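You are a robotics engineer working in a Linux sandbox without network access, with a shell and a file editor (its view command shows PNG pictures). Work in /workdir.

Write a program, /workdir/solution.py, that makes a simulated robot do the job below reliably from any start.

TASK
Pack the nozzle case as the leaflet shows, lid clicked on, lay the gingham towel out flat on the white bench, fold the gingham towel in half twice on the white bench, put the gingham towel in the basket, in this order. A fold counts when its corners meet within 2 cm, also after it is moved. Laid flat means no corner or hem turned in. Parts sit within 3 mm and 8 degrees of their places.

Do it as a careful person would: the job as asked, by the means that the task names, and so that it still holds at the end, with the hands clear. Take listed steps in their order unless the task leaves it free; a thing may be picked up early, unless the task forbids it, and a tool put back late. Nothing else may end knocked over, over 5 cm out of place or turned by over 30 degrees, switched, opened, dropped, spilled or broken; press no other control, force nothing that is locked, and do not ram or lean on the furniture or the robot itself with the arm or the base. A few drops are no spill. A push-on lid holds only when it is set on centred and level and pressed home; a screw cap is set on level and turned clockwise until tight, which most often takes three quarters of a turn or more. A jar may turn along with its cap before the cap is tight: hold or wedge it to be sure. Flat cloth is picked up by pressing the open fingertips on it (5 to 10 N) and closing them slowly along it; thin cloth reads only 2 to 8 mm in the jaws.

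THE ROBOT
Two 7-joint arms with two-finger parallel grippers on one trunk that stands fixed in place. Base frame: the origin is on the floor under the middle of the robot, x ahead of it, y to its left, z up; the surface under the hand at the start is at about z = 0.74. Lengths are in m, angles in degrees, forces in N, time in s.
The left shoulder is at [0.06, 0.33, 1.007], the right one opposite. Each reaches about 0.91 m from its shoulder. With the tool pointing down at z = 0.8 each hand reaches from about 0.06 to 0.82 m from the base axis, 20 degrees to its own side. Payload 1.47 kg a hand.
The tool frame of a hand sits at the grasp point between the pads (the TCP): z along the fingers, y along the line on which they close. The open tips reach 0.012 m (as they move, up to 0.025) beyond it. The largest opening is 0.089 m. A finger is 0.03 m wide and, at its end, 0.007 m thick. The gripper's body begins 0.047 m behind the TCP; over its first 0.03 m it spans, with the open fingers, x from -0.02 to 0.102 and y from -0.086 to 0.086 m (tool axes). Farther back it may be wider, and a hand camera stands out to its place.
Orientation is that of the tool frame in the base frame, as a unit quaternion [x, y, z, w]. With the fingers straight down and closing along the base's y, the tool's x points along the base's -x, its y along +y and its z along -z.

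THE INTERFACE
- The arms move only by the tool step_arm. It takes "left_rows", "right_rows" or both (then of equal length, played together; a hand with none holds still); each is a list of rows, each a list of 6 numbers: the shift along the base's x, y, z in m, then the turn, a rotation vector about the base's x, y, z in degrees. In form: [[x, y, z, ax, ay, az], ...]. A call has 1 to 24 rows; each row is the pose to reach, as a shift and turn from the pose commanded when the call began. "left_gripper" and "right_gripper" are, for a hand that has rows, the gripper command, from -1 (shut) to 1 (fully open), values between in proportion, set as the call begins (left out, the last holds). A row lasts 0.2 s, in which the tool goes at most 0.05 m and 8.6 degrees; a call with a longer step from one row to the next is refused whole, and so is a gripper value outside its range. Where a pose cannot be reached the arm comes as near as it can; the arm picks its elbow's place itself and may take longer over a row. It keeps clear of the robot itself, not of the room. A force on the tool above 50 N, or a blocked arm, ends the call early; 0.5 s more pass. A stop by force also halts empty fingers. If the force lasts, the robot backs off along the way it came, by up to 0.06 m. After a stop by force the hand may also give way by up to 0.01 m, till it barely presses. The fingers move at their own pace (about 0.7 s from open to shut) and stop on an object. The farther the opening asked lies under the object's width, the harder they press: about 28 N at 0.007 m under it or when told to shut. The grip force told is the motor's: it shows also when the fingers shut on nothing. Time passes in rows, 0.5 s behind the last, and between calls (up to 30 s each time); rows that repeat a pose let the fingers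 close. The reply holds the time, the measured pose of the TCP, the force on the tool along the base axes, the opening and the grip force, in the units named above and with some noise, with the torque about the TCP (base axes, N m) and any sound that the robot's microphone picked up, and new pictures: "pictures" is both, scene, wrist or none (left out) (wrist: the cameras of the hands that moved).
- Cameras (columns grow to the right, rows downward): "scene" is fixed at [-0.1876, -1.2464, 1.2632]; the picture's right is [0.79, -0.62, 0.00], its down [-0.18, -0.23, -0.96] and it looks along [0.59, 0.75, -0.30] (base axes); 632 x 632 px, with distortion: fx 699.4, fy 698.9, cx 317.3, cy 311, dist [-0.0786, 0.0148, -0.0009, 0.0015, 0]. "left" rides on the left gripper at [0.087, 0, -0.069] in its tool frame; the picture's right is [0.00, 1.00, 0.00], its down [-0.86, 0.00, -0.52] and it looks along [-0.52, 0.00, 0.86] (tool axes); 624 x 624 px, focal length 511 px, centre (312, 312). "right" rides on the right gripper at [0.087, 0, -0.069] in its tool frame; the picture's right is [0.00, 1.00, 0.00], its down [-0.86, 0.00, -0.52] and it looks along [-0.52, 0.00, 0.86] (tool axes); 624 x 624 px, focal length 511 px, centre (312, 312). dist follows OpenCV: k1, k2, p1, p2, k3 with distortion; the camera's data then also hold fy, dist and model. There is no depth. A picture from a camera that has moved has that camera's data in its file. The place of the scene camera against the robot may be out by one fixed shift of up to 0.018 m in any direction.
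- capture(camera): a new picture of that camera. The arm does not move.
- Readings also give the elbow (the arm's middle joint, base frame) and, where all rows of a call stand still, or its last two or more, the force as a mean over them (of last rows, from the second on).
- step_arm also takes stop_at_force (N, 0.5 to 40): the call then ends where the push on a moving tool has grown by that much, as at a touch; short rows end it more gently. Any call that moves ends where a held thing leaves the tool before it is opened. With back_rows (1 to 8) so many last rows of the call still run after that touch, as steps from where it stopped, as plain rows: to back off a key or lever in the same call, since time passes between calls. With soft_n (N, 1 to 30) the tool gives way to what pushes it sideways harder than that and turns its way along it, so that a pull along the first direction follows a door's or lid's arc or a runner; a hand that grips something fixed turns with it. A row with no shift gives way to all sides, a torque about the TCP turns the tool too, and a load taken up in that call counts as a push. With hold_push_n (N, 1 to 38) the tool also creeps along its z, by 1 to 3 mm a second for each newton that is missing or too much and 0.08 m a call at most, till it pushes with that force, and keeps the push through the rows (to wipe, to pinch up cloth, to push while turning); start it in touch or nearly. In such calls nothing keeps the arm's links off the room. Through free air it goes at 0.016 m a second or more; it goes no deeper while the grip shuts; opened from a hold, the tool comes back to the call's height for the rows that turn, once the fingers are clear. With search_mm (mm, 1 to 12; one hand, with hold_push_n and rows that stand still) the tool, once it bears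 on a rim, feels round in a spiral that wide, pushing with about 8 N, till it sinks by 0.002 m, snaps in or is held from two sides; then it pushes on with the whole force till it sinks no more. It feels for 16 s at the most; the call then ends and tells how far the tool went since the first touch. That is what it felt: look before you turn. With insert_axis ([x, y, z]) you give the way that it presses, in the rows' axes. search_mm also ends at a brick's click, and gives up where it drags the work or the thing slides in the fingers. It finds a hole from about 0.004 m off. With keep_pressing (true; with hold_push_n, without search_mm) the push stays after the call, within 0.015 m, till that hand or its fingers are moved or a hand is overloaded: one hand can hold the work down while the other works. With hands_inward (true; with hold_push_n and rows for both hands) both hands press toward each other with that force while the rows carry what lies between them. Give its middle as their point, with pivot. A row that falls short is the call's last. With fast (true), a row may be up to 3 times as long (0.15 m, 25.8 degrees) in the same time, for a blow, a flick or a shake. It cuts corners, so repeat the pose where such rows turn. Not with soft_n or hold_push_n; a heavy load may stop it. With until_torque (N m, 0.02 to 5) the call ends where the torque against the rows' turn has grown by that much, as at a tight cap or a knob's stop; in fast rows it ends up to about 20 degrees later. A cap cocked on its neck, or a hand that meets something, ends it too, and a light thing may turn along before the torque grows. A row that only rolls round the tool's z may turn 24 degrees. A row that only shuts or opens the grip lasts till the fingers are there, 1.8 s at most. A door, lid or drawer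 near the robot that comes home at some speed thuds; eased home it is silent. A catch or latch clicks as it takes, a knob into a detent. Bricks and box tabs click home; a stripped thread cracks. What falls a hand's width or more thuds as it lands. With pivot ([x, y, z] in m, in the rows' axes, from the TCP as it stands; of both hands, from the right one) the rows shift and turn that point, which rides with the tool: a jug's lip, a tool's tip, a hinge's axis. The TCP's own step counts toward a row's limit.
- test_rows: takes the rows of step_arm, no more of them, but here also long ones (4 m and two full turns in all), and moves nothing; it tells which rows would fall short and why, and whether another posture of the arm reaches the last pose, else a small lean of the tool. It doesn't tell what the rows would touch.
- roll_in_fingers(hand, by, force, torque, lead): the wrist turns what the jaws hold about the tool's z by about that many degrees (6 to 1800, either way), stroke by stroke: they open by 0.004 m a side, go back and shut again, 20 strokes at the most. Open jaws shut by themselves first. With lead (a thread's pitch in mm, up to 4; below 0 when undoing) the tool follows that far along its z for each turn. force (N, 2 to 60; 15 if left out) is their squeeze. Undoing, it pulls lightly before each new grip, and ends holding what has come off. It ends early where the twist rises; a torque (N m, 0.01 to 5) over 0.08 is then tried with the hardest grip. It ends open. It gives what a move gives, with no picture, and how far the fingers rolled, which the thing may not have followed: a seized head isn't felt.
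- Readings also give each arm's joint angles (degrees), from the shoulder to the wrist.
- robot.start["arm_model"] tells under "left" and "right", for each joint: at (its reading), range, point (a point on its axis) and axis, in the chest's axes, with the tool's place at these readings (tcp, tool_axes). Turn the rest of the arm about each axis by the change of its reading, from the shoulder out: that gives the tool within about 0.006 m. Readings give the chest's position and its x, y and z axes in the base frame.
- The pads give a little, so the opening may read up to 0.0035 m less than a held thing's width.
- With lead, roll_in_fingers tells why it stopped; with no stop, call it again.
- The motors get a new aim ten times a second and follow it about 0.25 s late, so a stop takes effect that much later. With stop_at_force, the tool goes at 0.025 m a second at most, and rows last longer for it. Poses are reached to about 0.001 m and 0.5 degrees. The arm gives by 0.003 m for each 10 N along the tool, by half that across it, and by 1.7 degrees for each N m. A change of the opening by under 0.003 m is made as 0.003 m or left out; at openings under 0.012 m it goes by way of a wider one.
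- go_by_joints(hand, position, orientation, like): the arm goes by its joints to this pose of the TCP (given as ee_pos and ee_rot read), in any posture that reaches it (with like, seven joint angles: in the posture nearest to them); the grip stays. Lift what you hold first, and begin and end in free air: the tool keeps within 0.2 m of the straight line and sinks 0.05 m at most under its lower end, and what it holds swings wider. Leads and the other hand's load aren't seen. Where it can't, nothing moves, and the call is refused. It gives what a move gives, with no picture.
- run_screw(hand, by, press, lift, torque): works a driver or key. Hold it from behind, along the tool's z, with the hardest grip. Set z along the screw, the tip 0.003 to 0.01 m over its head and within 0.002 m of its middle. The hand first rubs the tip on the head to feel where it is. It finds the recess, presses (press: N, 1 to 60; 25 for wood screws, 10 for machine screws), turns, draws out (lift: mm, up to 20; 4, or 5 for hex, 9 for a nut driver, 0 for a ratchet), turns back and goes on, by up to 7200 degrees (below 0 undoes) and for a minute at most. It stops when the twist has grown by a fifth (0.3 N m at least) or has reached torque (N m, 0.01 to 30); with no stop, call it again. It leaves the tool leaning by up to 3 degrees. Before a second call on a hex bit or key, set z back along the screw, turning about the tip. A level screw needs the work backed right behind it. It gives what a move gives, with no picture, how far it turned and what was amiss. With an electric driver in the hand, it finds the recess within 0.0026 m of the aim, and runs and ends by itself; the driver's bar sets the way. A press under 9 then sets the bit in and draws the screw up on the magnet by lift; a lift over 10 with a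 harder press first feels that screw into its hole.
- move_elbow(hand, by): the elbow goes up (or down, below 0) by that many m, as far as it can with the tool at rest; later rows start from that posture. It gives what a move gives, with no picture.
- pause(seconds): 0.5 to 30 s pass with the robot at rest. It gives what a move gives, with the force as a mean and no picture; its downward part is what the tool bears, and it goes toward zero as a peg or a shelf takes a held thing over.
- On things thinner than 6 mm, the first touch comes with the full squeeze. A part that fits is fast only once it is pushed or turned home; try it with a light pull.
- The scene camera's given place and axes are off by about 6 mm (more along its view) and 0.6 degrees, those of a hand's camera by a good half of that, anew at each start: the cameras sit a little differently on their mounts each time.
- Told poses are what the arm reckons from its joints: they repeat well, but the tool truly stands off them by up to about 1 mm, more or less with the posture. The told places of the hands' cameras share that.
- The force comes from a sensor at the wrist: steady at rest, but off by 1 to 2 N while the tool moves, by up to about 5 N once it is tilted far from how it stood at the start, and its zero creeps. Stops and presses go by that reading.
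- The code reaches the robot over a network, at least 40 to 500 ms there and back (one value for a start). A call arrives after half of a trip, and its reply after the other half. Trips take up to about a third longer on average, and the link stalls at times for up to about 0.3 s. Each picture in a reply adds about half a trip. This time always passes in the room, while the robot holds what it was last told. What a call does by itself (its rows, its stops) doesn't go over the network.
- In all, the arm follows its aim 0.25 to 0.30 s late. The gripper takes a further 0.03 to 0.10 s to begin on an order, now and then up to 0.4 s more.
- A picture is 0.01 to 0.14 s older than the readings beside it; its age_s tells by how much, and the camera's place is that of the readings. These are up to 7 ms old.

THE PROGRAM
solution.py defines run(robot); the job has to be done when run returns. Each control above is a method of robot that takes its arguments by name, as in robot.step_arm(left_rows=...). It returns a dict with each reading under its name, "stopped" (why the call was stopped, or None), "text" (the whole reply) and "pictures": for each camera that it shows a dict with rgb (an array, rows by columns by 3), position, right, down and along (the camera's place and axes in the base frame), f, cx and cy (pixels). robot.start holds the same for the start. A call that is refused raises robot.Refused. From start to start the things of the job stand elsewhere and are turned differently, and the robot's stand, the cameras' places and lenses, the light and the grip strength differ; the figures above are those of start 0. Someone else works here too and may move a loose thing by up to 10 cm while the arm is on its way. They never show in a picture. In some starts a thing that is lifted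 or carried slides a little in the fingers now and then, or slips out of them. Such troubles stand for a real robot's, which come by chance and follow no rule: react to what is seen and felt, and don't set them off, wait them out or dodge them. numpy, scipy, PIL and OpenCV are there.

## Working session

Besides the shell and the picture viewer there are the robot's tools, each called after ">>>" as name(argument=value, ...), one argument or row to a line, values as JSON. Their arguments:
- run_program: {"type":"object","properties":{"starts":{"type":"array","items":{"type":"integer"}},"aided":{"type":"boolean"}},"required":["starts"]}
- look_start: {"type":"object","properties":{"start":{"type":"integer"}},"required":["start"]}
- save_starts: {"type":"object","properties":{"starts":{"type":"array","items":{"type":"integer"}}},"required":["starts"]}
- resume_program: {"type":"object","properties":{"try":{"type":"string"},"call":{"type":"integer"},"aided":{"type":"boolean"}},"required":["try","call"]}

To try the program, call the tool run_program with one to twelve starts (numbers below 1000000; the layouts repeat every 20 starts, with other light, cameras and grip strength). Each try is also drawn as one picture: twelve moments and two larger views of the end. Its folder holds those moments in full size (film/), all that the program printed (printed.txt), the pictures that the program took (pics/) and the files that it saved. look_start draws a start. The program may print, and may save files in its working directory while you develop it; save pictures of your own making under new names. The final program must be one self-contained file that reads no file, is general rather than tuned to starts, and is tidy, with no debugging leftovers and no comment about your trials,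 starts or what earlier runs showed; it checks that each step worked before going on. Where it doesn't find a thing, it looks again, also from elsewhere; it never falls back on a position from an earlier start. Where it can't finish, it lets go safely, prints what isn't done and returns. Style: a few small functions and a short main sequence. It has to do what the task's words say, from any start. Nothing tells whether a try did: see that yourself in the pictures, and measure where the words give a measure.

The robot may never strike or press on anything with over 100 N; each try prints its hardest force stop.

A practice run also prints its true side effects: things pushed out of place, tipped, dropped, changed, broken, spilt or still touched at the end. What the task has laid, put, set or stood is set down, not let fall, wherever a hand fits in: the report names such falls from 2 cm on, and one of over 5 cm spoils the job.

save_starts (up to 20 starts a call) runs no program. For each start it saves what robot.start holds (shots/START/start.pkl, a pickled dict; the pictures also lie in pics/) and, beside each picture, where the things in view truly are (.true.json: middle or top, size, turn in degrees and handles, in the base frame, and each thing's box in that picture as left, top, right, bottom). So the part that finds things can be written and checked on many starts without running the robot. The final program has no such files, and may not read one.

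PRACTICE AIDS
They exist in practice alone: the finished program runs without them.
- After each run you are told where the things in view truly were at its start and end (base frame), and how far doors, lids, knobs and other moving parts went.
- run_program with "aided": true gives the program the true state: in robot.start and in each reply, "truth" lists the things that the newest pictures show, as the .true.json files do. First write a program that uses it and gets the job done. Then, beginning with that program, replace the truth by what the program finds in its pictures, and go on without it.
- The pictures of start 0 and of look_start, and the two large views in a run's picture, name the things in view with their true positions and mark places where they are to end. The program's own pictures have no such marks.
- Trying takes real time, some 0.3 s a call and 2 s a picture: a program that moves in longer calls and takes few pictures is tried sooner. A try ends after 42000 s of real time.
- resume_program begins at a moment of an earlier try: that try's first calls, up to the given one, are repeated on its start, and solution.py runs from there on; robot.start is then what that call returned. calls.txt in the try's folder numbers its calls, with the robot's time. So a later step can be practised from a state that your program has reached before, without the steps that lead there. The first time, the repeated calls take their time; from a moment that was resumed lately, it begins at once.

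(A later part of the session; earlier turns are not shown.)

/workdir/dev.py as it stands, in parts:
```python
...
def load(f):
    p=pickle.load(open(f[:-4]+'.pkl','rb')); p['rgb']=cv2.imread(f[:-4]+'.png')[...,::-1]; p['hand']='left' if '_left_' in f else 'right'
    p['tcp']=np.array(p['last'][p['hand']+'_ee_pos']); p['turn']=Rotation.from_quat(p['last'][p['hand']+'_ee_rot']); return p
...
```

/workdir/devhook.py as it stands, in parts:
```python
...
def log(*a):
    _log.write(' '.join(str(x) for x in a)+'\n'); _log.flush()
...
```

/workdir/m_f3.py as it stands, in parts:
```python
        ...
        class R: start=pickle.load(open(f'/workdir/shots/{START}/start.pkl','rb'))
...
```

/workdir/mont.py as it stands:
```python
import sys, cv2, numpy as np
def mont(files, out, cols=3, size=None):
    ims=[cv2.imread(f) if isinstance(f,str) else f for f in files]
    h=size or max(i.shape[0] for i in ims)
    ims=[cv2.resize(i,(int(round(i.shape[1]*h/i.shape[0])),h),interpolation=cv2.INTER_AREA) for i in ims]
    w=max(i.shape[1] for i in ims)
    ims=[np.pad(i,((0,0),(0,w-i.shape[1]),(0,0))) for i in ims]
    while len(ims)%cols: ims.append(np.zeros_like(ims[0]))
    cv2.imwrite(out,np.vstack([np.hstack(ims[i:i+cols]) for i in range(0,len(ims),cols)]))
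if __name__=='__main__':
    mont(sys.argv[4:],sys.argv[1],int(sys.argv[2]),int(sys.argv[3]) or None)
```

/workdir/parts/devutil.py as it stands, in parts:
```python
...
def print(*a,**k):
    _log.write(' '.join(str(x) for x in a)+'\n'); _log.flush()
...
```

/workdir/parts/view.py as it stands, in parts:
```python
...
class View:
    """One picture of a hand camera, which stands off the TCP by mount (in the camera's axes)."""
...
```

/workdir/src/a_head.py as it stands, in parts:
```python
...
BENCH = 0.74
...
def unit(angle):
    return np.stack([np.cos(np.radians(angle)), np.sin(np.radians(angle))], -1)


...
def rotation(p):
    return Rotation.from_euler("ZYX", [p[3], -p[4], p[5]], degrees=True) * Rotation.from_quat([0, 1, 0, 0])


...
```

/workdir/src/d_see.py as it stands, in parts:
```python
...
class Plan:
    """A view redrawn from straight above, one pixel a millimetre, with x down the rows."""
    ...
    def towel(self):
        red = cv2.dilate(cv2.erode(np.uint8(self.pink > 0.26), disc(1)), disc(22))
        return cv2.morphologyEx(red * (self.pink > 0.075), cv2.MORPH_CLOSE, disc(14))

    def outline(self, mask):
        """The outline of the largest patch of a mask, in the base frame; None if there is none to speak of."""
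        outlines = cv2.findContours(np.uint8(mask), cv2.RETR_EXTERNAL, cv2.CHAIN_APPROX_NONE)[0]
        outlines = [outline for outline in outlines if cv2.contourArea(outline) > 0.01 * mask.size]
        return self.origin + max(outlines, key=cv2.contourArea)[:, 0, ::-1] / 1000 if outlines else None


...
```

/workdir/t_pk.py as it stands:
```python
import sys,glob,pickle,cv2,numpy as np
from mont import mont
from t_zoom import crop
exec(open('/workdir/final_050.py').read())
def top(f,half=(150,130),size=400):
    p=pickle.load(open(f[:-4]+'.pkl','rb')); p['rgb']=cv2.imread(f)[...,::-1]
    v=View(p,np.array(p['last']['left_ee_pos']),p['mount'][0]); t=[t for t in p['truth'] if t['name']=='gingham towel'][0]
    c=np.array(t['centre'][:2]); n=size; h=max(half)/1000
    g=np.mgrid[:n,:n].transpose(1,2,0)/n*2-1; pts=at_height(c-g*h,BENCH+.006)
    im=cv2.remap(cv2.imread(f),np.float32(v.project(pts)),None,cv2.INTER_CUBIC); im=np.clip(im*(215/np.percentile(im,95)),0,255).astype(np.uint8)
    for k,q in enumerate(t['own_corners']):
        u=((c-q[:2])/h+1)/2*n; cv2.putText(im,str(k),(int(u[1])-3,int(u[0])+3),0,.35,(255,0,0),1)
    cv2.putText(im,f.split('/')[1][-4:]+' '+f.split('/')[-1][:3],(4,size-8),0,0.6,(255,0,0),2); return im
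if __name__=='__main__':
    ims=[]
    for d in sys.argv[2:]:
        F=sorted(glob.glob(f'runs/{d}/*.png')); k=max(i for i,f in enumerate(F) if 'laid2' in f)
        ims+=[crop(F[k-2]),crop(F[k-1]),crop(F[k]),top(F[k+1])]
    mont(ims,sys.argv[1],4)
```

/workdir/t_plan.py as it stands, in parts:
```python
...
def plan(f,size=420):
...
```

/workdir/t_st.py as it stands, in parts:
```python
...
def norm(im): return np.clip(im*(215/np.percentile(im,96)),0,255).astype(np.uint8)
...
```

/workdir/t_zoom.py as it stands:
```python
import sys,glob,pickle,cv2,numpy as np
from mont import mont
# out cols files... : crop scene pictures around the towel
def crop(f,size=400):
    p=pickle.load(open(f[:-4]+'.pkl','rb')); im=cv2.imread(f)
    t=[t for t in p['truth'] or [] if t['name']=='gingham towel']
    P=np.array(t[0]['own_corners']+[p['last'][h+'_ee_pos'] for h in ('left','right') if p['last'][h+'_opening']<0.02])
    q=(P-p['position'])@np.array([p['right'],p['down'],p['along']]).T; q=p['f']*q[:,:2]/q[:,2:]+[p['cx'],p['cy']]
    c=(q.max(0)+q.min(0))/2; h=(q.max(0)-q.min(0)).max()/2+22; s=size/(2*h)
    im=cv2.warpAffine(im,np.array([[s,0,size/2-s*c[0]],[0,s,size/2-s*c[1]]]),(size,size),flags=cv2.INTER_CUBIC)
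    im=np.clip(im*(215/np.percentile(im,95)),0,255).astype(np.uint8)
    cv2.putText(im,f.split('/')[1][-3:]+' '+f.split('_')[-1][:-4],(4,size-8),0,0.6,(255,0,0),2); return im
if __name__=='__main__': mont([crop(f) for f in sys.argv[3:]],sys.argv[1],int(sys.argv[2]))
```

>>> resume_program(
  try="087_start1510",
  call=166,
  aided=true,
)

```text
start 1510: the program ran to its end; ended at 323 s after 10 calls; force stops 0; side effects: none; picture: runs/088_start1510/film.png
truly, at the start (base frame, m): nozzle case middle [0.554, -0.278, 0.76], turned -92.0 degrees; large piping nozzle middle [0.472, -0.21, 0.764], turned -92.0 degrees; large piping nozzle middle [0.405, -0.25, 0.764], turned -92.0 degrees; large piping nozzle middle [0.468, -0.296, 0.764], turned -92.0 degrees; large piping nozzle middle [0.401, -0.336, 0.764], turned -92.0 degrees; small piping nozzle middle [0.407, -0.207, 0.759], turned -92.0 degrees; small piping nozzle middle [0.47, -0.253, 0.759], turned -92.0 degrees; small piping nozzle middle [0.403, -0.293, 0.759], turned -92.0 degrees; small piping nozzle middle [0.466, -0.339, 0.759], turned -92.0 degrees; nozzle case lid middle [0.639, -0.281, 0.769], turned -92.0 degrees; gingham towel middle [0.504, 0.073, 0.762], its own corners [[0.491, 0.097, 0.741], [0.573, -0.05, 0.745], [0.424, -0.032, 0.741], [0.467, 0.243, 0.761]], 21% lying open; white bench top [0.646, 0.095, 0.74], turned -90.0 degrees; basket top [0.479, 0.448, 0.745], turned -85.0 degrees; draining tray middle [0.514, -0.276, 0.744], turned -92.0 degrees; nozzle leaflet middle [0.805, 0.079, 0.873], turned -83.0 degrees; basket middle [0.479, 0.448, 0.762], turned -85.0 degrees
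truly, at the end (base frame, m): nozzle case middle [0.553, -0.281, 0.76], turned -91.0 degrees; large piping nozzle middle [0.47, -0.215, 0.764], turned -91.0 degrees; large piping nozzle middle [0.404, -0.257, 0.764], turned -91.0 degrees; large piping nozzle middle [0.468, -0.301, 0.764], turned -91.0 degrees; large piping nozzle middle [0.402, -0.343, 0.764], turned -91.0 degrees; small piping nozzle middle [0.405, -0.214, 0.759], turned -91.0 degrees; small piping nozzle middle [0.469, -0.258, 0.759], turned -91.0 degrees; small piping nozzle middle [0.403, -0.3, 0.759], turned -91.0 degrees; small piping nozzle middle [0.467, -0.344, 0.759], turned -91.0 degrees; nozzle case lid middle [0.638, -0.283, 0.769], turned -91.0 degrees; gingham towel middle [0.458, 0.088, 0.744], its own corners [[0.564, -0.004, 0.746], [0.566, 0.004, 0.747], [0.568, 0.013, 0.744], [0.569, 0.015, 0.744]], 27% lying open; white bench top [0.646, 0.095, 0.74], turned -90.0 degrees; basket top [0.479, 0.448, 0.745], turned -85.0 degrees; nozzle leaflet middle [0.805, 0.079, 0.873], turned -83.0 degrees; draining tray middle [0.513, -0.281, 0.744], turned -91.0 degrees
{'w': 0.018}
placed y 4 6 -1 1 x 0 -2 0 0 z 30 29 3 7 t34
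tip [-25.  10.  18.]
open y -2 -3 -1 1 x -4 -6 0 0 z 29 30 4 6 t30
back y -18 -10 -1 1 x -4 -2 0 0 z 6 6 3 4 t22
up y -18 -10 -1 1 x -4 -2 0 0 z 6 7 4 4 t22
```

>>> resume_program(
  try="087_start1510",
  call=166,
  aided=true,
)

```text
start 1510: the program ran to its end; ended at 321 s after 7 calls; force stops 0; side effects: nz towel is still touched; picture: runs/089_start1510/film.png
truly, at the start (base frame, m): nozzle case middle [0.554, -0.278, 0.76], turned -92.0 degrees; large piping nozzle middle [0.472, -0.21, 0.764], turned -92.0 degrees; large piping nozzle middle [0.405, -0.25, 0.764], turned -92.0 degrees; large piping nozzle middle [0.468, -0.296, 0.764], turned -92.0 degrees; large piping nozzle middle [0.401, -0.336, 0.764], turned -92.0 degrees; small piping nozzle middle [0.407, -0.207, 0.759], turned -92.0 degrees; small piping nozzle middle [0.47, -0.253, 0.759], turned -92.0 degrees; small piping nozzle middle [0.403, -0.293, 0.759], turned -92.0 degrees; small piping nozzle middle [0.466, -0.339, 0.759], turned -92.0 degrees; nozzle case lid middle [0.639, -0.281, 0.769], turned -92.0 degrees; gingham towel middle [0.504, 0.073, 0.762], its own corners [[0.491, 0.097, 0.741], [0.573, -0.05, 0.745], [0.424, -0.032, 0.741], [0.467, 0.243, 0.761]], 21% lying open; white bench top [0.646, 0.095, 0.74], turned -90.0 degrees; basket top [0.479, 0.448, 0.745], turned -85.0 degrees; draining tray middle [0.514, -0.276, 0.744], turned -92.0 degrees; nozzle leaflet middle [0.805, 0.079, 0.873], turned -83.0 degrees; basket middle [0.479, 0.448, 0.762], turned -85.0 degrees
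truly, at the end (base frame, m): nozzle case middle [0.553, -0.281, 0.76], turned -91.0 degrees; large piping nozzle middle [0.47, -0.215, 0.764], turned -91.0 degrees; large piping nozzle middle [0.404, -0.257, 0.764], turned -91.0 degrees; large piping nozzle middle [0.468, -0.301, 0.764], turned -91.0 degrees; large piping nozzle middle [0.402, -0.343, 0.764], turned -91.0 degrees; small piping nozzle middle [0.405, -0.214, 0.759], turned -91.0 degrees; small piping nozzle middle [0.469, -0.258, 0.759], turned -91.0 degrees; small piping nozzle middle [0.403, -0.3, 0.759], turned -91.0 degrees; small piping nozzle middle [0.467, -0.344, 0.759], turned -91.0 degrees; nozzle case lid middle [0.638, -0.283, 0.769], turned -91.0 degrees; gingham towel middle [0.458, 0.088, 0.745], its own corners [[0.568, 0.018, 0.77], [0.567, 0.02, 0.769], [0.568, 0.013, 0.743], [0.569, 0.015, 0.746]], 26% lying open; white bench top [0.646, 0.095, 0.74], turned -90.0 degrees; basket top [0.479, 0.448, 0.745], turned -85.0 degrees; nozzle leaflet middle [0.805, 0.079, 0.873], turned -83.0 degrees; draining tray middle [0.513, -0.281, 0.744], turned -91.0 degrees; basket middle [0.479, 0.448, 0.762], turned -85.0 degrees
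{'order': [['right'], ['left']]}
placed y 4 6 -1 1 x 0 -2 0 0 z 30 29 3 7 t34
tip [-25.  10.  18.]
open y 4 6 -1 1 x 0 -2 0 0 z 30 29 3 7 t30
back y 4 6 -1 1 x 0 -2 0 0 z 30 29 3 6 t30
SETBACK a pose was out of reach
```

```bash
cd /workdir; for s in 1511 1512 1516 1504; do T=$(grep "w0.018" runs/087_start$s/log.txt | tail -1 | awk '{print $1}'); echo $s $T; grep -B3 " $T" runs/087_start$s/calls.txt | cut -c1-50 | tr '\n' ';'; echo; done; python3 t_st.py 088 open,up placed,open,back 0
```

```text
1511 364.4
158 361.4 s step_arm;159 362.0 s capture;160 362.7 s capture;161 364.4 s step_arm;
1512 289.8
154 288.5 s step_arm;155 288.6 s capture;156 288.7 s capture;157 289.8 s step_arm;
1516 336.5
160 334.3 s step_arm;161 334.6 s capture;162 335.1 s capture;163 336.5 s step_arm;
1504 295.2
159 293.6 s step_arm;160 293.8 s capture;161 294.0 s capture;162 295.2 s step_arm;
```

View /workdir/v/a.png

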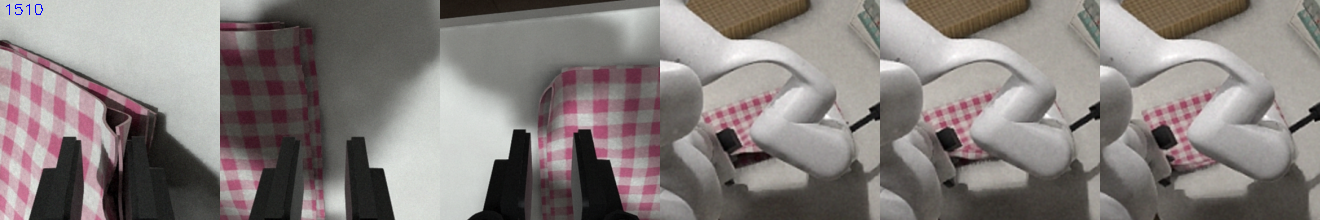

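```bash
cd /workdir && for d in runs/087_*; do echo ${d: -4} $(grep -E "^STATE fold[12] " $d/log.txt | head -3| cut -c7-60) $(grep -E "^TELL laid" $d/log.txt | cut -c11-35); done; cat t_pk.py | head -30
```

```text
1502 fold1 [316, 237, 316, 239] [2, 5, 6, 1] 0.515 fold2 [149, 231, 159, 245] [3, 14, 6, 9] 0.269 fold2 [154, 227, 160, 243] [3, 13, 5, 9] 0.269 19/19 y -12 2 4 6 x -2 0
1504 fold1 [311, 238, 317, 238] [2, 6, 2, 1] 0.507 fold2 [151, 237, 151, 238] [4, 7, 3, 5] 0.255 fold2 [150, 236, 150, 240] [3, 7, 4, 4] 0.255 11/23 y -2 8 -3 -2 x -2 -
1506 fold1 [312, 238, 313, 236] [1, 5, 4, 2] 0.507 fold2 [151, 217, 158, 243] [3, 12, 13, 9] 0.261 fold2 [154, 229, 142, 243] [3, 12, 13, 9] 0.261 23/23 y -12 3 2 6 x -9 5
1507
1510 fold1 [312, 235, 317, 237] [2, 6, 6, 2] 0.510 fold2 [157, 231, 165, 230] [2, 8, 5, 11] 0.267 fold2 [155, 233, 166, 228] [3, 8, 5, 10] 0.268 20/20 y -11 -3 6 8 x -3 -
1511 fold1 [312, 238, 318, 242] [1, 5, 2, 1] 0.512 fold2 [148, 233, 152, 243] [3, 10, 5, 9] 0.260 fold2 [148, 232, 151, 243] [3, 10, 6, 9] 0.260 16/16 y -9 -2 5 5 x -3 -1
1512 fold1 [310, 237, 318, 236] [3, 6, 5, 4] 0.512 fold2 [150, 233, 157, 241] [3, 8, 6, 5] 0.260 fold2 [149, 233, 158, 240] [3, 9, 6, 5] 0.260 9/13 y -4 4 1 0 x -4 2 2
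1513 fold1 [309, 238, 317, 237] [2, 6, 3, 3] 0.508
1514 fold1 [319, 233, 315, 238] [2, 1, 6, 4] 0.512 fold2 [139, 241, 149, 241] [5, 14, 18, 5] 0.273 fold2 [140, 242, 146, 242] [7, 15, 18, 4] 0.274 30/31 y -4 9 -14 8 x 2 6
1516 fold1 [313, 237, 317, 238] [2, 4, 5, 2] 0.512 fold2 [149, 235, 158, 239] [3, 9, 6, 3] 0.258 fold2 [148, 236, 158, 240] [3, 9, 6, 3] 0.259 14/14 y -5 7 -3 2 x -4 4
1517 fold1 [312, 235, 316, 236] [1, 5, 6, 4] 0.509 fold2 [149, 233, 152, 243] [4, 10, 5, 7] 0.260 fold2 [150, 232, 155, 242] [4, 10, 5, 6] 0.259 11/13 y -6 3 1 3 x -4 2 1
1518 fold1 [309, 236, 315, 240] [1, 6, 3, 6] 0.513 fold2 [155, 231, 144, 242] [4, 12, 6, 10] 0.261 fold2 [155, 232, 156, 229] [3, 12, 5, 10] 0.260 6/17 y -3 0 3 -1 x -1 1 0
import sys,glob,pickle,cv2,numpy as np
from mont import mont
from t_zoom import crop
exec(open('/workdir/final_050.py').read())
def top(f,half=(150,130),size=400):
    p=pickle.load(open(f[:-4]+'.pkl','rb')); p['rgb']=cv2.imread(f)[...,::-1]
    v=View(p,np.array(p['last']['left_ee_pos']),p['mount'][0]); t=[t for t in p['truth'] if t['name']=='gingham towel'][0]
    c=np.array(t['centre'][:2]); n=size; h=max(half)/1000
    g=np.mgrid[:n,:n].transpose(1,2,0)/n*2-1; pts=at_height(c-g*h,BENCH+.006)
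    im=cv2.remap(cv2.imread(f),np.float32(v.project(pts)),None,cv2.INTER_CUBIC); im=np.clip(im*(215/np.percentile(im,95)),0,255).astype(np.uint8)
    for k,q in enumerate(t['own_corners']):
        u=((c-q[:2])/h+1)/2*n; cv2.putText(im,str(k),(int(u[1])-3,int(u[0])+3),0,.35,(255,0,0),1)
    cv2.putText(im,f.split('/')[1][-4:]+' '+f.split('/')[-1][:3],(4,size-8),0,0.6,(255,0,0),2); return im
if __name__=='__main__':
    ims=[]
    for d in sys.argv[2:]:
        F=sorted(glob.glob(f'runs/{d}/*.png')); k=max(i for i,f in enumerate(F) if 'laid2' in f)
        ims+=[crop(F[k-2]),crop(F[k-1]),crop(F[k]),top(F[k+1])]
    mont(ims,sys.argv[1],4)
```

```bash
cd /workdir && python3 - <<'E'
import cv2,glob,numpy as np
from t_st import norm
from t_pk import top
rows=[]
for s in (1510,1511,1512):
    d=f'runs/087_start{s}'; F=[glob.glob(d+f'/w*_{t}.png')[-1] for t in ('placed','placedX')]
    see=sorted(glob.glob(d+'/w*_see.png'))[-1]
    L=sorted(glob.glob(d+'/[0-9]*_*.png')); k=max(i for i,f in enumerate(L) if 'scene_laid' in f and 'laid1' not in f)
    t=[f for f in L[k:] if '_left_' in f][0]
    rows.append(np.hstack([cv2.resize(norm(cv2.imread(f)),(330,330),interpolation=cv2.INTER_AREA) for f in [see]+F]+[top(t,size=330)]))
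cv2.imwrite('v/a.png',np.vstack(rows))
E
```

```text
(no output)
```

View /workdir/v/a.png

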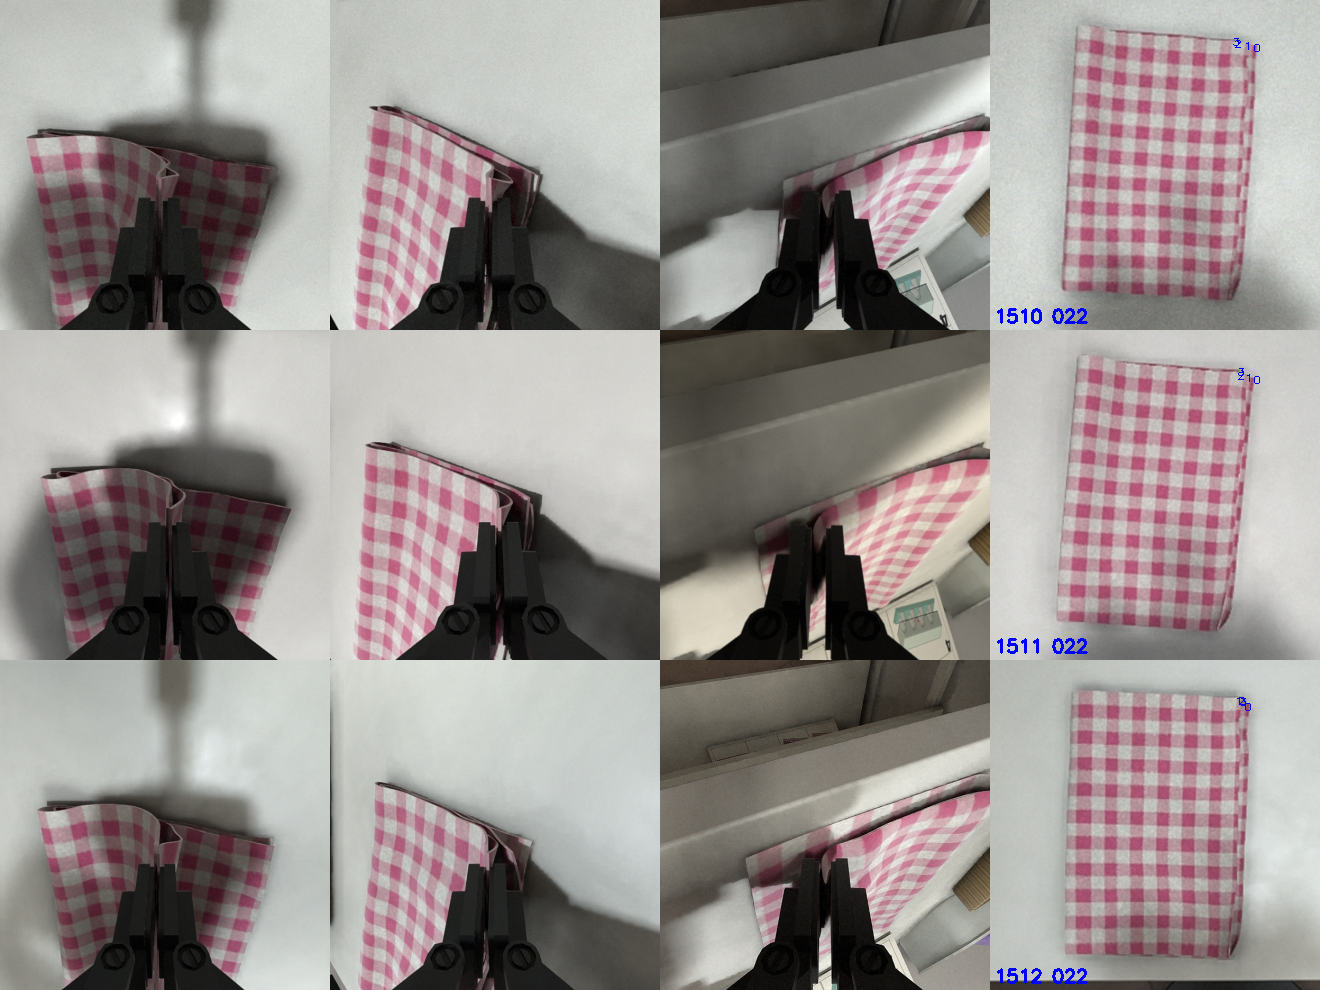

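```bash
cd /workdir && cat > t_w2.py <<'E'
import cv2,glob,numpy as np,pickle,sys,re
exec(''.join(open(f'/workdir/src/{n}.py').read() for n in ('a_head','b_arms','d_see')))
ims=[]
for d in sorted(glob.glob(f'runs/{sys.argv[1]}_*')):
    F=glob.glob(d+'/w*_placed.png')
    if not F: continue
    f=sorted(F)[-1]; q=pickle.load(open(f[:-4]+'.pk','rb')); q['rgb']=cv2.imread(f)[...,::-1]
    v=View(q,q['tcp'][:3],q['mount'][0]); tip=q['tcp'][:3]+rotation(q['tcp']).apply([0,0,.0245])
    L=[l for l in open(d+'/log.txt') if l.startswith('TELL laid')][-1].split(); y=np.array(L[4:8],float); m=y[:2].mean()-y[2:].mean()
    fl=sorted(glob.glob(d+'/[0-9]*_scene_laid.pkl'))[-1]; T=[t for t in pickle.load(open(fl,'rb'))['truth'] if t['name']=='gingham towel'][0]; C=np.array(T['own_corners'])
    c=tip[:2]+[0,.07]; plan=Plan(v,c,(70,110),BENCH+.006); o=plan.outline(plan.towel())
    turn=q['tcp'][3]-180
    left=o[np.argmax(o@unit(turn+60))]; right=o[np.argmax(o@unit(turn-45))]
    print(d[-4:],'m %.1f'%m,'c1-c2 %.0f'%(y[1]-y[2]),'W %.1f'%((left-right)@unit(turn+90)*1000),'Wtrue %.1f'%((left-C[2,:2])@unit(turn+90)*1000),'tip-right %.1f'%((tip[:2]-right)@unit(turn+90)*1000),'tip-true %.1f'%((tip[:2]-C[2:,:2].mean(0))@unit(turn+90)*1000),'top %.1f'%((left-tip[:2])@unit(turn+90)*1000))
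    im=cv2.cvtColor(np.uint8(np.clip(plan.pink*400,0,255)),cv2.COLOR_GRAY2BGR)
    for p in (left,right): cv2.circle(im,tuple(((p-plan.origin)*1000).astype(int)[::-1].tolist()),3,(0,0,255),1)
    ims.append(im[::-1,::-1])
ims+=[ims[0]*0]*(-len(ims)%5); cv2.imwrite('v/a.png',np.vstack([np.hstack(ims[i:i+5]) for i in range(0,len(ims),5)]))
E
python3 t_w2.py 087
```

```text
1502 m -10.0 c1-c2 -2 W 173.2 Wtrue 176.9 tip-right 7.5 tip-true 9.5 top 165.8
1504 m 5.5 c1-c2 11 W 185.4 Wtrue 190.2 tip-right 5.0 tip-true 9.3 top 180.4
1506 m -8.5 c1-c2 1 W 175.0 Wtrue 182.7 tip-right 6.9 tip-true 12.1 top 168.1
1510 m -14.0 c1-c2 -9 W 162.0 Wtrue 163.3 tip-right 7.4 tip-true 7.7 top 154.5
1511 m -10.5 c1-c2 -7 W 186.0 Wtrue 189.9 tip-right 4.9 tip-true 8.7 top 181.0
1512 m -0.5 c1-c2 3 W 140.3 Wtrue 167.1 tip-right -13.9 tip-true 13.5 top 154.2
1514 m 5.5 c1-c2 23 W 183.8 Wtrue 190.3 tip-right 8.3 tip-true 2.6 top 175.5
1516 m 1.5 c1-c2 10 W 178.4 Wtrue 184.9 tip-right 12.2 tip-true 16.2 top 166.2
1517 m -3.5 c1-c2 2 W 195.3 Wtrue 193.7 tip-right 13.4 tip-true 10.7 top 181.9
1518 m -2.5 c1-c2 -3 W 192.7 Wtrue 189.4 tip-right 9.0 tip-true 7.6 top 183.7
```

```bash
cd /workdir && python3 - <<'E'
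import glob,pickle,numpy as np
from scipy.spatial.transform import Rotation as R
def C(f): return np.array([t for t in pickle.load(open(f,'rb'))['truth'] if t['name']=='gingham towel'][0]['own_corners'])*1000
for d in sorted(glob.glob('runs/087_*')):
    F=glob.glob(d+'/w*_placed.pk')
    if not F: continue
    q=pickle.load(open(sorted(F)[-1],'rb')); p=q['tcp']; r=R.from_euler("ZYX",[p[3],-p[4],p[5]],degrees=True)*R.from_quat([0,1,0,0]); tip=(p[:3]+r.apply([0,0,.0245]))*1000
    a=C(sorted(glob.glob(d+'/[0-9]*_scene_x.pkl'))[-1]); b=C(sorted(glob.glob(d+'/[0-9]*_scene_laid.pkl'))[-1])
    print(d[-4:],'look',a[2:,:2].mean(0).round(),'moved',(b-a)[2:,:2].mean(0).round(),'tip-look',(tip-np.r_[a[2:,:2].mean(0),740]).round(),p[3:].round())
E
```

```text
1502 look [569.  -0.] moved [-0. -4.] tip-look [-25.   8.  17.] [174. -20. -45.]
1504 look [501. -64.] moved [-2. -4.] tip-look [-29.   8.  17.] [174. -20. -45.]
1506 look [538.  18.] moved [-1. -4.] tip-look [-24.  11.  17.] [172. -20. -45.]
1510 look [569.  18.] moved [-0. -4.] tip-look [-26.   7.  18.] [174. -20. -45.]
1511 look [532.  10.] moved [-4. -5.] tip-look [-26.   7.  16.] [172. -20. -45.]
1512 look [604.  -1.] moved [-1. -8.] tip-look [-26.   8.  16.] [173. -20. -45.]
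1514 look [672.  92.] moved [-28. -92.] tip-look [-50. -86.  17.] [172. -20. -45.]
1516 look [598. -45.] moved [ -4. -10.] tip-look [-25.   8.  17.] [173. -20. -45.]
1517 look [555.  14.] moved [-2. -6.] tip-look [-27.   8.  17.] [172. -20. -45.]
1518 look [490.   6.] moved [-1. -4.] tip-look [-27.   8.  17.] [170. -20. -45.]
```

```bash
cd /workdir && python3 - <<'E'
import cv2,glob,numpy as np
from t_st import norm
rows=[]
for s,ks in ((1504,(2,3,4)),(1518,(2,3,4)),(1514,(2,3)),(1506,(2,3)),(1512,(2,3))):
    d=f'runs/087_start{s}'
    for k in ks:
        f=glob.glob(d+'/w%02d_*.png'%k)[0]; im=cv2.resize(norm(cv2.imread(f)[60:560,62:562]),(300,300),interpolation=cv2.INTER_AREA); cv2.putText(im,str(s)+f[-12:-4],(3,14),0,.5,(255,0,0),1); rows.append(im)
cv2.imwrite('v/a.png',np.vstack([np.hstack(rows[i:i+4]) for i in range(0,12,4)]))
E
grep -A12 "TELL once" runs/087_start1504/log.txt | cut -c1-170 | tail -9;  grep -E "w0.000|w0.015|w0.030" runs/087_start1504/log.txt | cut -c1-130 | tail -9
```

```text
  > corner_shift ( [0.3244 0.0821] 134.5185 0.7480) = [0.0017 0.001 ]
    243.4 r[0.3376, 0.0715, 0.8173]y360 F[0.1, 1.0, 0.1] o40.3 e[0.16, -0.24, 1.27]   
    246.2 r[0.3385, 0.0706, 0.7683]y359 F[-0.3, 0.5, 0.1] o40.3 e[0.18, -0.22, 1.26]  {'stop_at_force': 4} 
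  > touch_down ( {r:[  0.338    0.071    0.745  359.5185   0.       0.    ]}) = True
    247.5 r[0.3385, 0.0717, 0.7657]y359 F[-1.1, -0.3, 7.5] o40.6 e[0.18, -0.22, 1.26]  {'hold_push_n': 6} 
    248.6 r[0.3394, 0.0715, 0.7665]y359 F[-0.3, -1.1, 7.7] o28.5 e[0.18, -0.22, 1.26] w0.028 {'hold_push_n': 6} 
    249.9 r[0.3394, 0.0716, 0.7669]y359 F[-0.1, -0.6, 5.6] o14.7 e[0.18, -0.22, 1.26] w0.016 {'hold_push_n': 6} 
    255.8 r[0.3394, 0.0718, 0.7666]y359 F[0.0, 1.0, 4.8] o6.4 e[0.18, -0.22, 1.26] w0.000 {'hold_push_n': 6} 
SCENE 015_scene_pinched2
    265.6 l[0.5074, 0.0908, 0.7747]y199 F[-1.1, -0.8, 0.4] o30.1 e[0.19, 0.26, 1.26] w0.030  
    266.7 l[0.5076, 0.0913, 0.7706]y199 F[-1.0, -1.0, 0.3] o14.7 e[0.2, 0.26, 1.26] w0.015  
    267.8 l[0.5073, 0.0909, 0.7693]y200 F[-1.2, -0.8, 0.4] o1.9 e[0.2, 0.26, 1.26] w0.000  
    279.9 l[0.4916, 0.0856, 0.775]y207 F[-0.9, -0.7, 0.2] o30.1 e[0.18, 0.26, 1.27] w0.030  
    281.0 l[0.4913, 0.0853, 0.7698]y208 F[-0.6, -0.7, 0.2] o15.4 e[0.19, 0.25, 1.26] w0.015  
    282.1 l[0.4914, 0.0849, 0.7711]y207 F[-0.7, -1.1, 2.2] o2.6 e[0.19, 0.25, 1.27] w0.000  
    348.9 r[0.2712, 0.0765, 0.7682]y404 F[0.0, 1.2, 5.5] o3.5 e[0.09, -0.19, 1.27] w0.000 {'hold_push_n': 6} 
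    359.8 l[0.3968, 0.0831, 0.7945]y179 F[-0.3, -0.7, 0.0] o3.8 e[0.18, 0.27, 1.27] w0.000  
   w0.000 hold_push  o3.8
```

View /workdir/v/a.png

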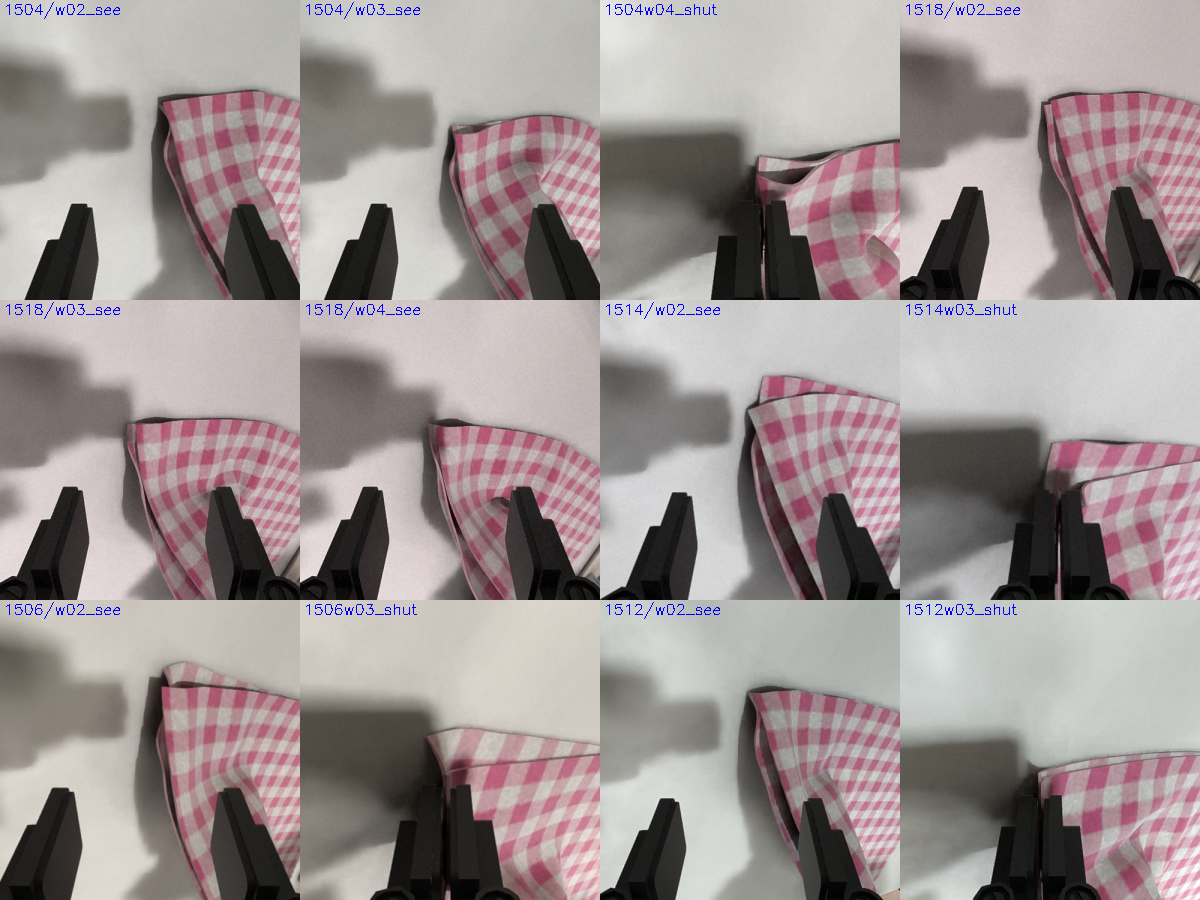

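```bash
cd /workdir && for s in 1506 1511 1517; do echo == $s; grep -A12 -m1 "TELL crease" runs/087_start$s/log.txt | grep -v -E "TRUE|SCENE" | cut -c1-250 | head -9; done; echo; grep -B4 -m1 "SETBACK fold_again" runs/087_start1513/log.txt | cut -c1-230; grep -E "^ +[0-9.]+ l.*w0.000" runs/087_start1518/log.txt | cut -c1-100 | sed -n 1,12p
```

```text
== 1506
TELL crease 24/25 y -7 0 3 3 x -14 6 1 8 z 3 16 1 5 t118 o 4.4 4.4
    352.8 l[0.4626, 0.1787, 0.7928]y171 F[-0.7, 0.0, -0.5] o4.0 e[0.16, 0.31, 1.29] r[0.3499, 0.1987, 0.8034]y397 F[-0.2, -0.7, 0.4] o4.0 e[0.07, -0.12, 1.22]   
    353.9 r[0.3502, 0.1985, 0.8034]y397 F[-0.1, -0.6, 0.2] o27.9 e[0.07, -0.12, 1.22] w0.028  
    355.4 r[0.3421, 0.1978, 0.8651]y396 F[-0.2, -0.6, 0.1] o27.9 e[0.1, -0.14, 1.24]   
MISS take_crease a pose was out of reach
    356.7 l[0.4627, 0.1785, 0.7925]y171 F[-0.6, 0.0, -0.4] o39.9 e[0.16, 0.3, 1.29] r[0.342, 0.1978, 0.8649]y396 F[-0.4, -0.4, 0.0] o39.9 e[0.1, -0.14, 1.24] w0.040  
    359.9 l[0.4629, 0.1761, 0.8269]y172 F[-0.5, -1.5, -0.3] o39.9 e[0.17, 0.45, 1.26] r[0.3418, 0.1973, 0.8676]y396 F[0.5, -0.3, 0.4] o39.9 e[0.1, -0.14, 1.23]   STOP stopped in row 4 (left hand): the arm was blocked (arm near the other arm); the com
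SETBACK stow Setback('stopped in row 4 (left hand): the arm was blocked (arm near the other arm); the commanded pose is now the measured one')
    360.8 l[0.4634, 0.1788, 0.8256]y172 F[-0.3, -0.1, -0.5] o39.9 e[0.17, 0.45, 1.26] r[0.3407, 0.1982, 0.867]y396 F[-0.5, -0.7, -0.1] o39.9 e[0.1, -0.14, 1.23] w0.040  
== 1511
TELL crease 19/19 y -7 -3 6 5 x -8 -3 4 7 z 4 6 5 7 t119 o 3.6 4.3
    448.9 l[0.4481, 0.1649, 0.7919]y172 F[-0.8, 0.4, -0.1] o3.6 e[0.15, 0.29, 1.29] r[0.3345, 0.1837, 0.8028]y398 F[0.0, 0.2, -0.1] o4.3 e[0.16, -0.17, 1.24]   
    450.2 r[0.3346, 0.1835, 0.8032]y398 F[0.0, 0.0, 0.3] o27.5 e[0.16, -0.17, 1.24] w0.028  
    452.0 r[0.3266, 0.1833, 0.8603]y397 F[0.5, -0.1, -0.1] o27.5 e[0.17, -0.19, 1.25]   
MISS take_crease a pose was out of reach
    453.6 l[0.4481, 0.1649, 0.7918]y172 F[-0.6, 0.1, -0.1] o39.6 e[0.15, 0.29, 1.29] r[0.3267, 0.1836, 0.8601]y397 F[0.1, 0.0, -0.3] o39.6 e[0.17, -0.19, 1.25] w0.040  
    455.0 l[0.448, 0.1655, 0.8139]y173 F[-0.3, 0.2, -0.5] o39.6 e[0.13, 0.3, 1.29] r[0.3261, 0.183, 0.8629]y398 F[0.0, -0.1, 0.3] o39.6 e[0.17, -0.19, 1.25]   
SETBACK stow Setback('a pose was out of reach')
    456.2 l[0.448, 0.1656, 0.8139]y173 F[-0.4, 0.1, -0.5] o39.6 e[0.13, 0.3, 1.29] r[0.3263, 0.183, 0.8629]y398 F[0.0, -0.2, 0.1] o39.6 e[0.17, -0.19, 1.25] w0.040  
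== 1517
TELL crease 13/14 y -6 0 2 4 x -6 2 2 4 z 9 9 5 6 t119 o 3.5 3.2
    532.1 l[0.4691, 0.1704, 0.7921]y175 F[-0.6, 0.6, 0.9] o3.5 e[0.16, 0.3, 1.28] r[0.3547, 0.1846, 0.8034]y399 F[-0.1, 0.6, -0.6] o3.2 e[0.14, -0.16, 1.23]   
    533.6 r[0.3551, 0.1842, 0.8038]y400 F[-0.1, 0.6, -0.7] o28.1 e[0.14, -0.16, 1.23] w0.028  
    535.3 r[0.3461, 0.1845, 0.8709]y399 F[0.4, 0.1, -0.1] o28.1 e[0.16, -0.18, 1.25]   
MISS take_crease a pose was out of reach
    536.8 l[0.4692, 0.1702, 0.7921]y174 F[-0.4, 0.8, 0.8] o39.7 e[0.17, 0.3, 1.28] r[0.3458, 0.1846, 0.8705]y399 F[0.4, 0.1, -0.2] o40.0 e[0.16, -0.18, 1.25] w0.040  
    540.1 l[0.468, 0.1682, 0.8236]y174 F[-0.9, -1.2, 0.7] o39.7 e[0.18, 0.44, 1.26] r[0.3457, 0.1841, 0.8709]y399 F[0.8, 0.4, 0.8] o40.0 e[0.16, -0.18, 1.24]   STOP stopped in row 4 (left hand): the arm was blocked (arm near the other arm); the comma
SETBACK stow Setback('stopped in row 4 (left hand): the arm was blocked (arm near the other arm); the commanded pose is now the measured one')
TIMEOUT

  > corner_shift ( [0.2561 0.0033] -135.7252 0.7480 0.0600) = [-0.0163  0.0102]
  > corner_shift ( [ 0.4931 -0.0147] -45.7252 0.7440 0.0600) = [-0.0198 -0.0076]
    323.4 l[0.4544, 0.0099, 0.8074]y174 F[-0.1, -1.1, -1.7] o3.2 e[0.15, 0.16, 1.23] r[0.2553, 0.0324, 0.8058]y352 F[0.6, -0.2, 0.2] o4.7 e[0.03, -0.24, 1.29]   
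MISS fold_again a pose was out of reach
SETBACK fold_again Setback('a pose was out of reach')
    43.4 l[0.362, 0.2853, 0.7644]y180 F[-2.2, -0.4, 5.9] o1.6 e[0.09, 0.34, 1.3] r[0.3327, 0.0312, 0
    101.6 l[0.3423, 0.2992, 0.8167]y94 F[0.2, -0.1, 0.3] o0.0 e[0.02, 0.42, 1.29] r[0.3685, -0.0436,
    143.1 l[0.2885, 0.331, 0.7658]y94 F[-1.5, 0.1, 9.1] o2.7 e[0.01, 0.36, 1.3] r[0.3276, -0.0964, 0
    176.6 l[0.2989, 0.319, 0.8167]y90 F[0.1, -0.3, 0.2] o0.0 e[-0.05, 0.44, 1.26] r[0.304, -0.0595, 
    193.4 l[0.4823, 0.3192, 0.8162]y89 F[0.4, -0.2, 0.0] o0.0 e[0.14, 0.32, 1.29] r[0.4776, -0.0533,
    213.1 l[0.3028, 0.3043, 0.8164]y87 F[0.2, -0.3, 0.3] o0.0 e[-0.04, 0.38, 1.29] r[0.2874, 0.0245,
    339.1 l[0.4716, 0.2047, 0.7709]y198 F[0.4, 0.2, 3.8] o2.0 e[0.17, 0.29, 1.28] w0.000  
    411.3 l[0.4796, 0.2152, 0.7695]y199 F[-0.1, -0.3, 2.3] o2.4 e[0.18, 0.3, 1.28] w0.000  
    505.5 l[0.4105, 0.1643, 0.7907]y173 F[0.5, 0.2, 0.4] o9.6 e[0.2, 0.3, 1.27] w0.000  
```

```bash
cd /workdir && cat t_ov.py | head -20; grep -E "^(STATE|MISS|GAP|STEP)" runs/087_start1507/log.txt | head -14; grep -E "w0.000.*hold_push" runs/087_start1507/log.txt | cut -c1-190 | head -5; echo; grep -E "^(STATE|MISS|GAP|STEP)" runs/087_start1513/log.txt | head -22; ls runs/087_start1507/*.png | head -12 | xargs -n1 basename | tr '\n' ' '
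```

```text
import sys,glob,json,cv2,numpy as np
from mont import mont
# t_ov.py out cols size RUNDIR... : all overview pictures of tries (left camera high up)
ims=[]
for d in sys.argv[4:]:
    d,_,first=d.partition(':')
    for f in sorted(glob.glob(f'runs/{d}/pics/*_left.json'),key=lambda f:int(f.split('/')[-1].split('_')[0])):
        j=json.load(open(f)); n=int(f.split('/')[-1].split('_')[0])
        if j['position'][2]>1.2 and n>int(first or 0):
            im=cv2.imread(f[:-5]+'.png')[40:470,40:584]; im=np.clip(im*(215/np.percentile(im,95)),0,255).astype(np.uint8)
            cv2.putText(im,d[-4:]+' %d'%n,(4,420),0,1.1,(255,0,0),3); ims.append(im)
mont(ims,sys.argv[1],int(sys.argv[2]),int(sys.argv[3])); print(len(ims))
STEP flatten 24.4
STATE start [281, 158, 316, 31] [13, 11, 7, 15] 0.212
GAP 368
STATE spreadf1 [448, 286, 406, 313] [2, 4, 11, 1] 0.864
STATE wiped [466, 311, 386, 314] [2, 2, 12, 2] 0.883
GAP 450
STATE spreadn1 [242, 280, 214, 103] [22, 16, 19, 26] 0.277
STATE spreadn1 [245, 282, 217, 99] [21, 16, 18, 26] 0.277
MISS spread the towel leaves no room for both hands
STEP put_down 152.5
STATE spreadf1miss [251, 283, 217, 94] [20, 16, 19, 26] 0.278
MISS spread the towel leaves no room for both hands
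STEP put_down 161.0
STATE spreadf1miss [247, 281, 215, 98] [21, 17, 19, 26] 0.277
    49.7 l[0.4122, 0.2865, 0.7647]y180 F[-2.3, 0.5, 6.5] o1.5 e[0.13, 0.31, 1.3] r[0.3821, 0.0316, 0.7673]y180 F[-0.1, 0.2, 6.0] o5.7 e[0.18, -0.23, 1.26] w0.000 {'hold_push_n': 6} 
    121.0 l[0.3409, 0.3059, 0.766]y82 F[1.6, -1.0, 5.8] o2.3 e[0.07, 0.33, 1.3] r[0.284, -0.1142, 0.7725]y263 F[0.9, 0.0, 6.1] o1.9 e[0.07, -0.3, 1.3] w0.000 {'hold_push_n': 6} 

STEP flatten 21.4
STATE start [280, 157, 314, 32] [14, 11, 8, 15] 0.210
GAP 371
STATE spreadf1 [466, 295, 418, 312] [5, 8, 1, 6] 0.906
STATE wiped [466, 295, 418, 312] [5, 8, 1, 6] 0.905
MISS spread stopped in row 14 (left hand): the arm was blocked (forearm on something outside); the commanded pose is now the measured one
STEP put_down 100.5
STATE spreadn1miss [465, 294, 418, 312] [4, 9, 1, 5] 0.905
MISS spread stopped in row 14 (left hand): the arm was blocked (forearm on something outside); the commanded pose is now the measured one
STEP put_down 115.7
STATE spreadn1miss [465, 295, 418, 313] [5, 9, 1, 6] 0.907
GAP 454
STATE spreadn1 [469, 302, 474, 309] [5, 8, 4, 2] 0.996
STATE wiped [476, 307, 474, 316] [3, 5, 3, 1] 1.004
STATE flat [475, 306, 470, 309] [2, 4, 4, 8] 1.000
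STEP fold_once 230.7
STATE fold1 [309, 238, 317, 237] [2, 6, 3, 3] 0.508
STEP fold_again 284.3
MISS fold_again a pose was out of reach
STEP put_down 323.4
STATE fold2miss [230, 243, 239, 226] [9, 3, 2, 3] 0.381
STEP flatten 344.8
001_left_overview.png 002_left_overview.png 003_left_overview.png 004_left_overview.png 005_left_overview.png 006_left_overview.png 007_left_overview.png 008_left_overview.png 009_left_overview.png 010_left_overview.png 011_left_overview.png 012_left_overview.png 
```

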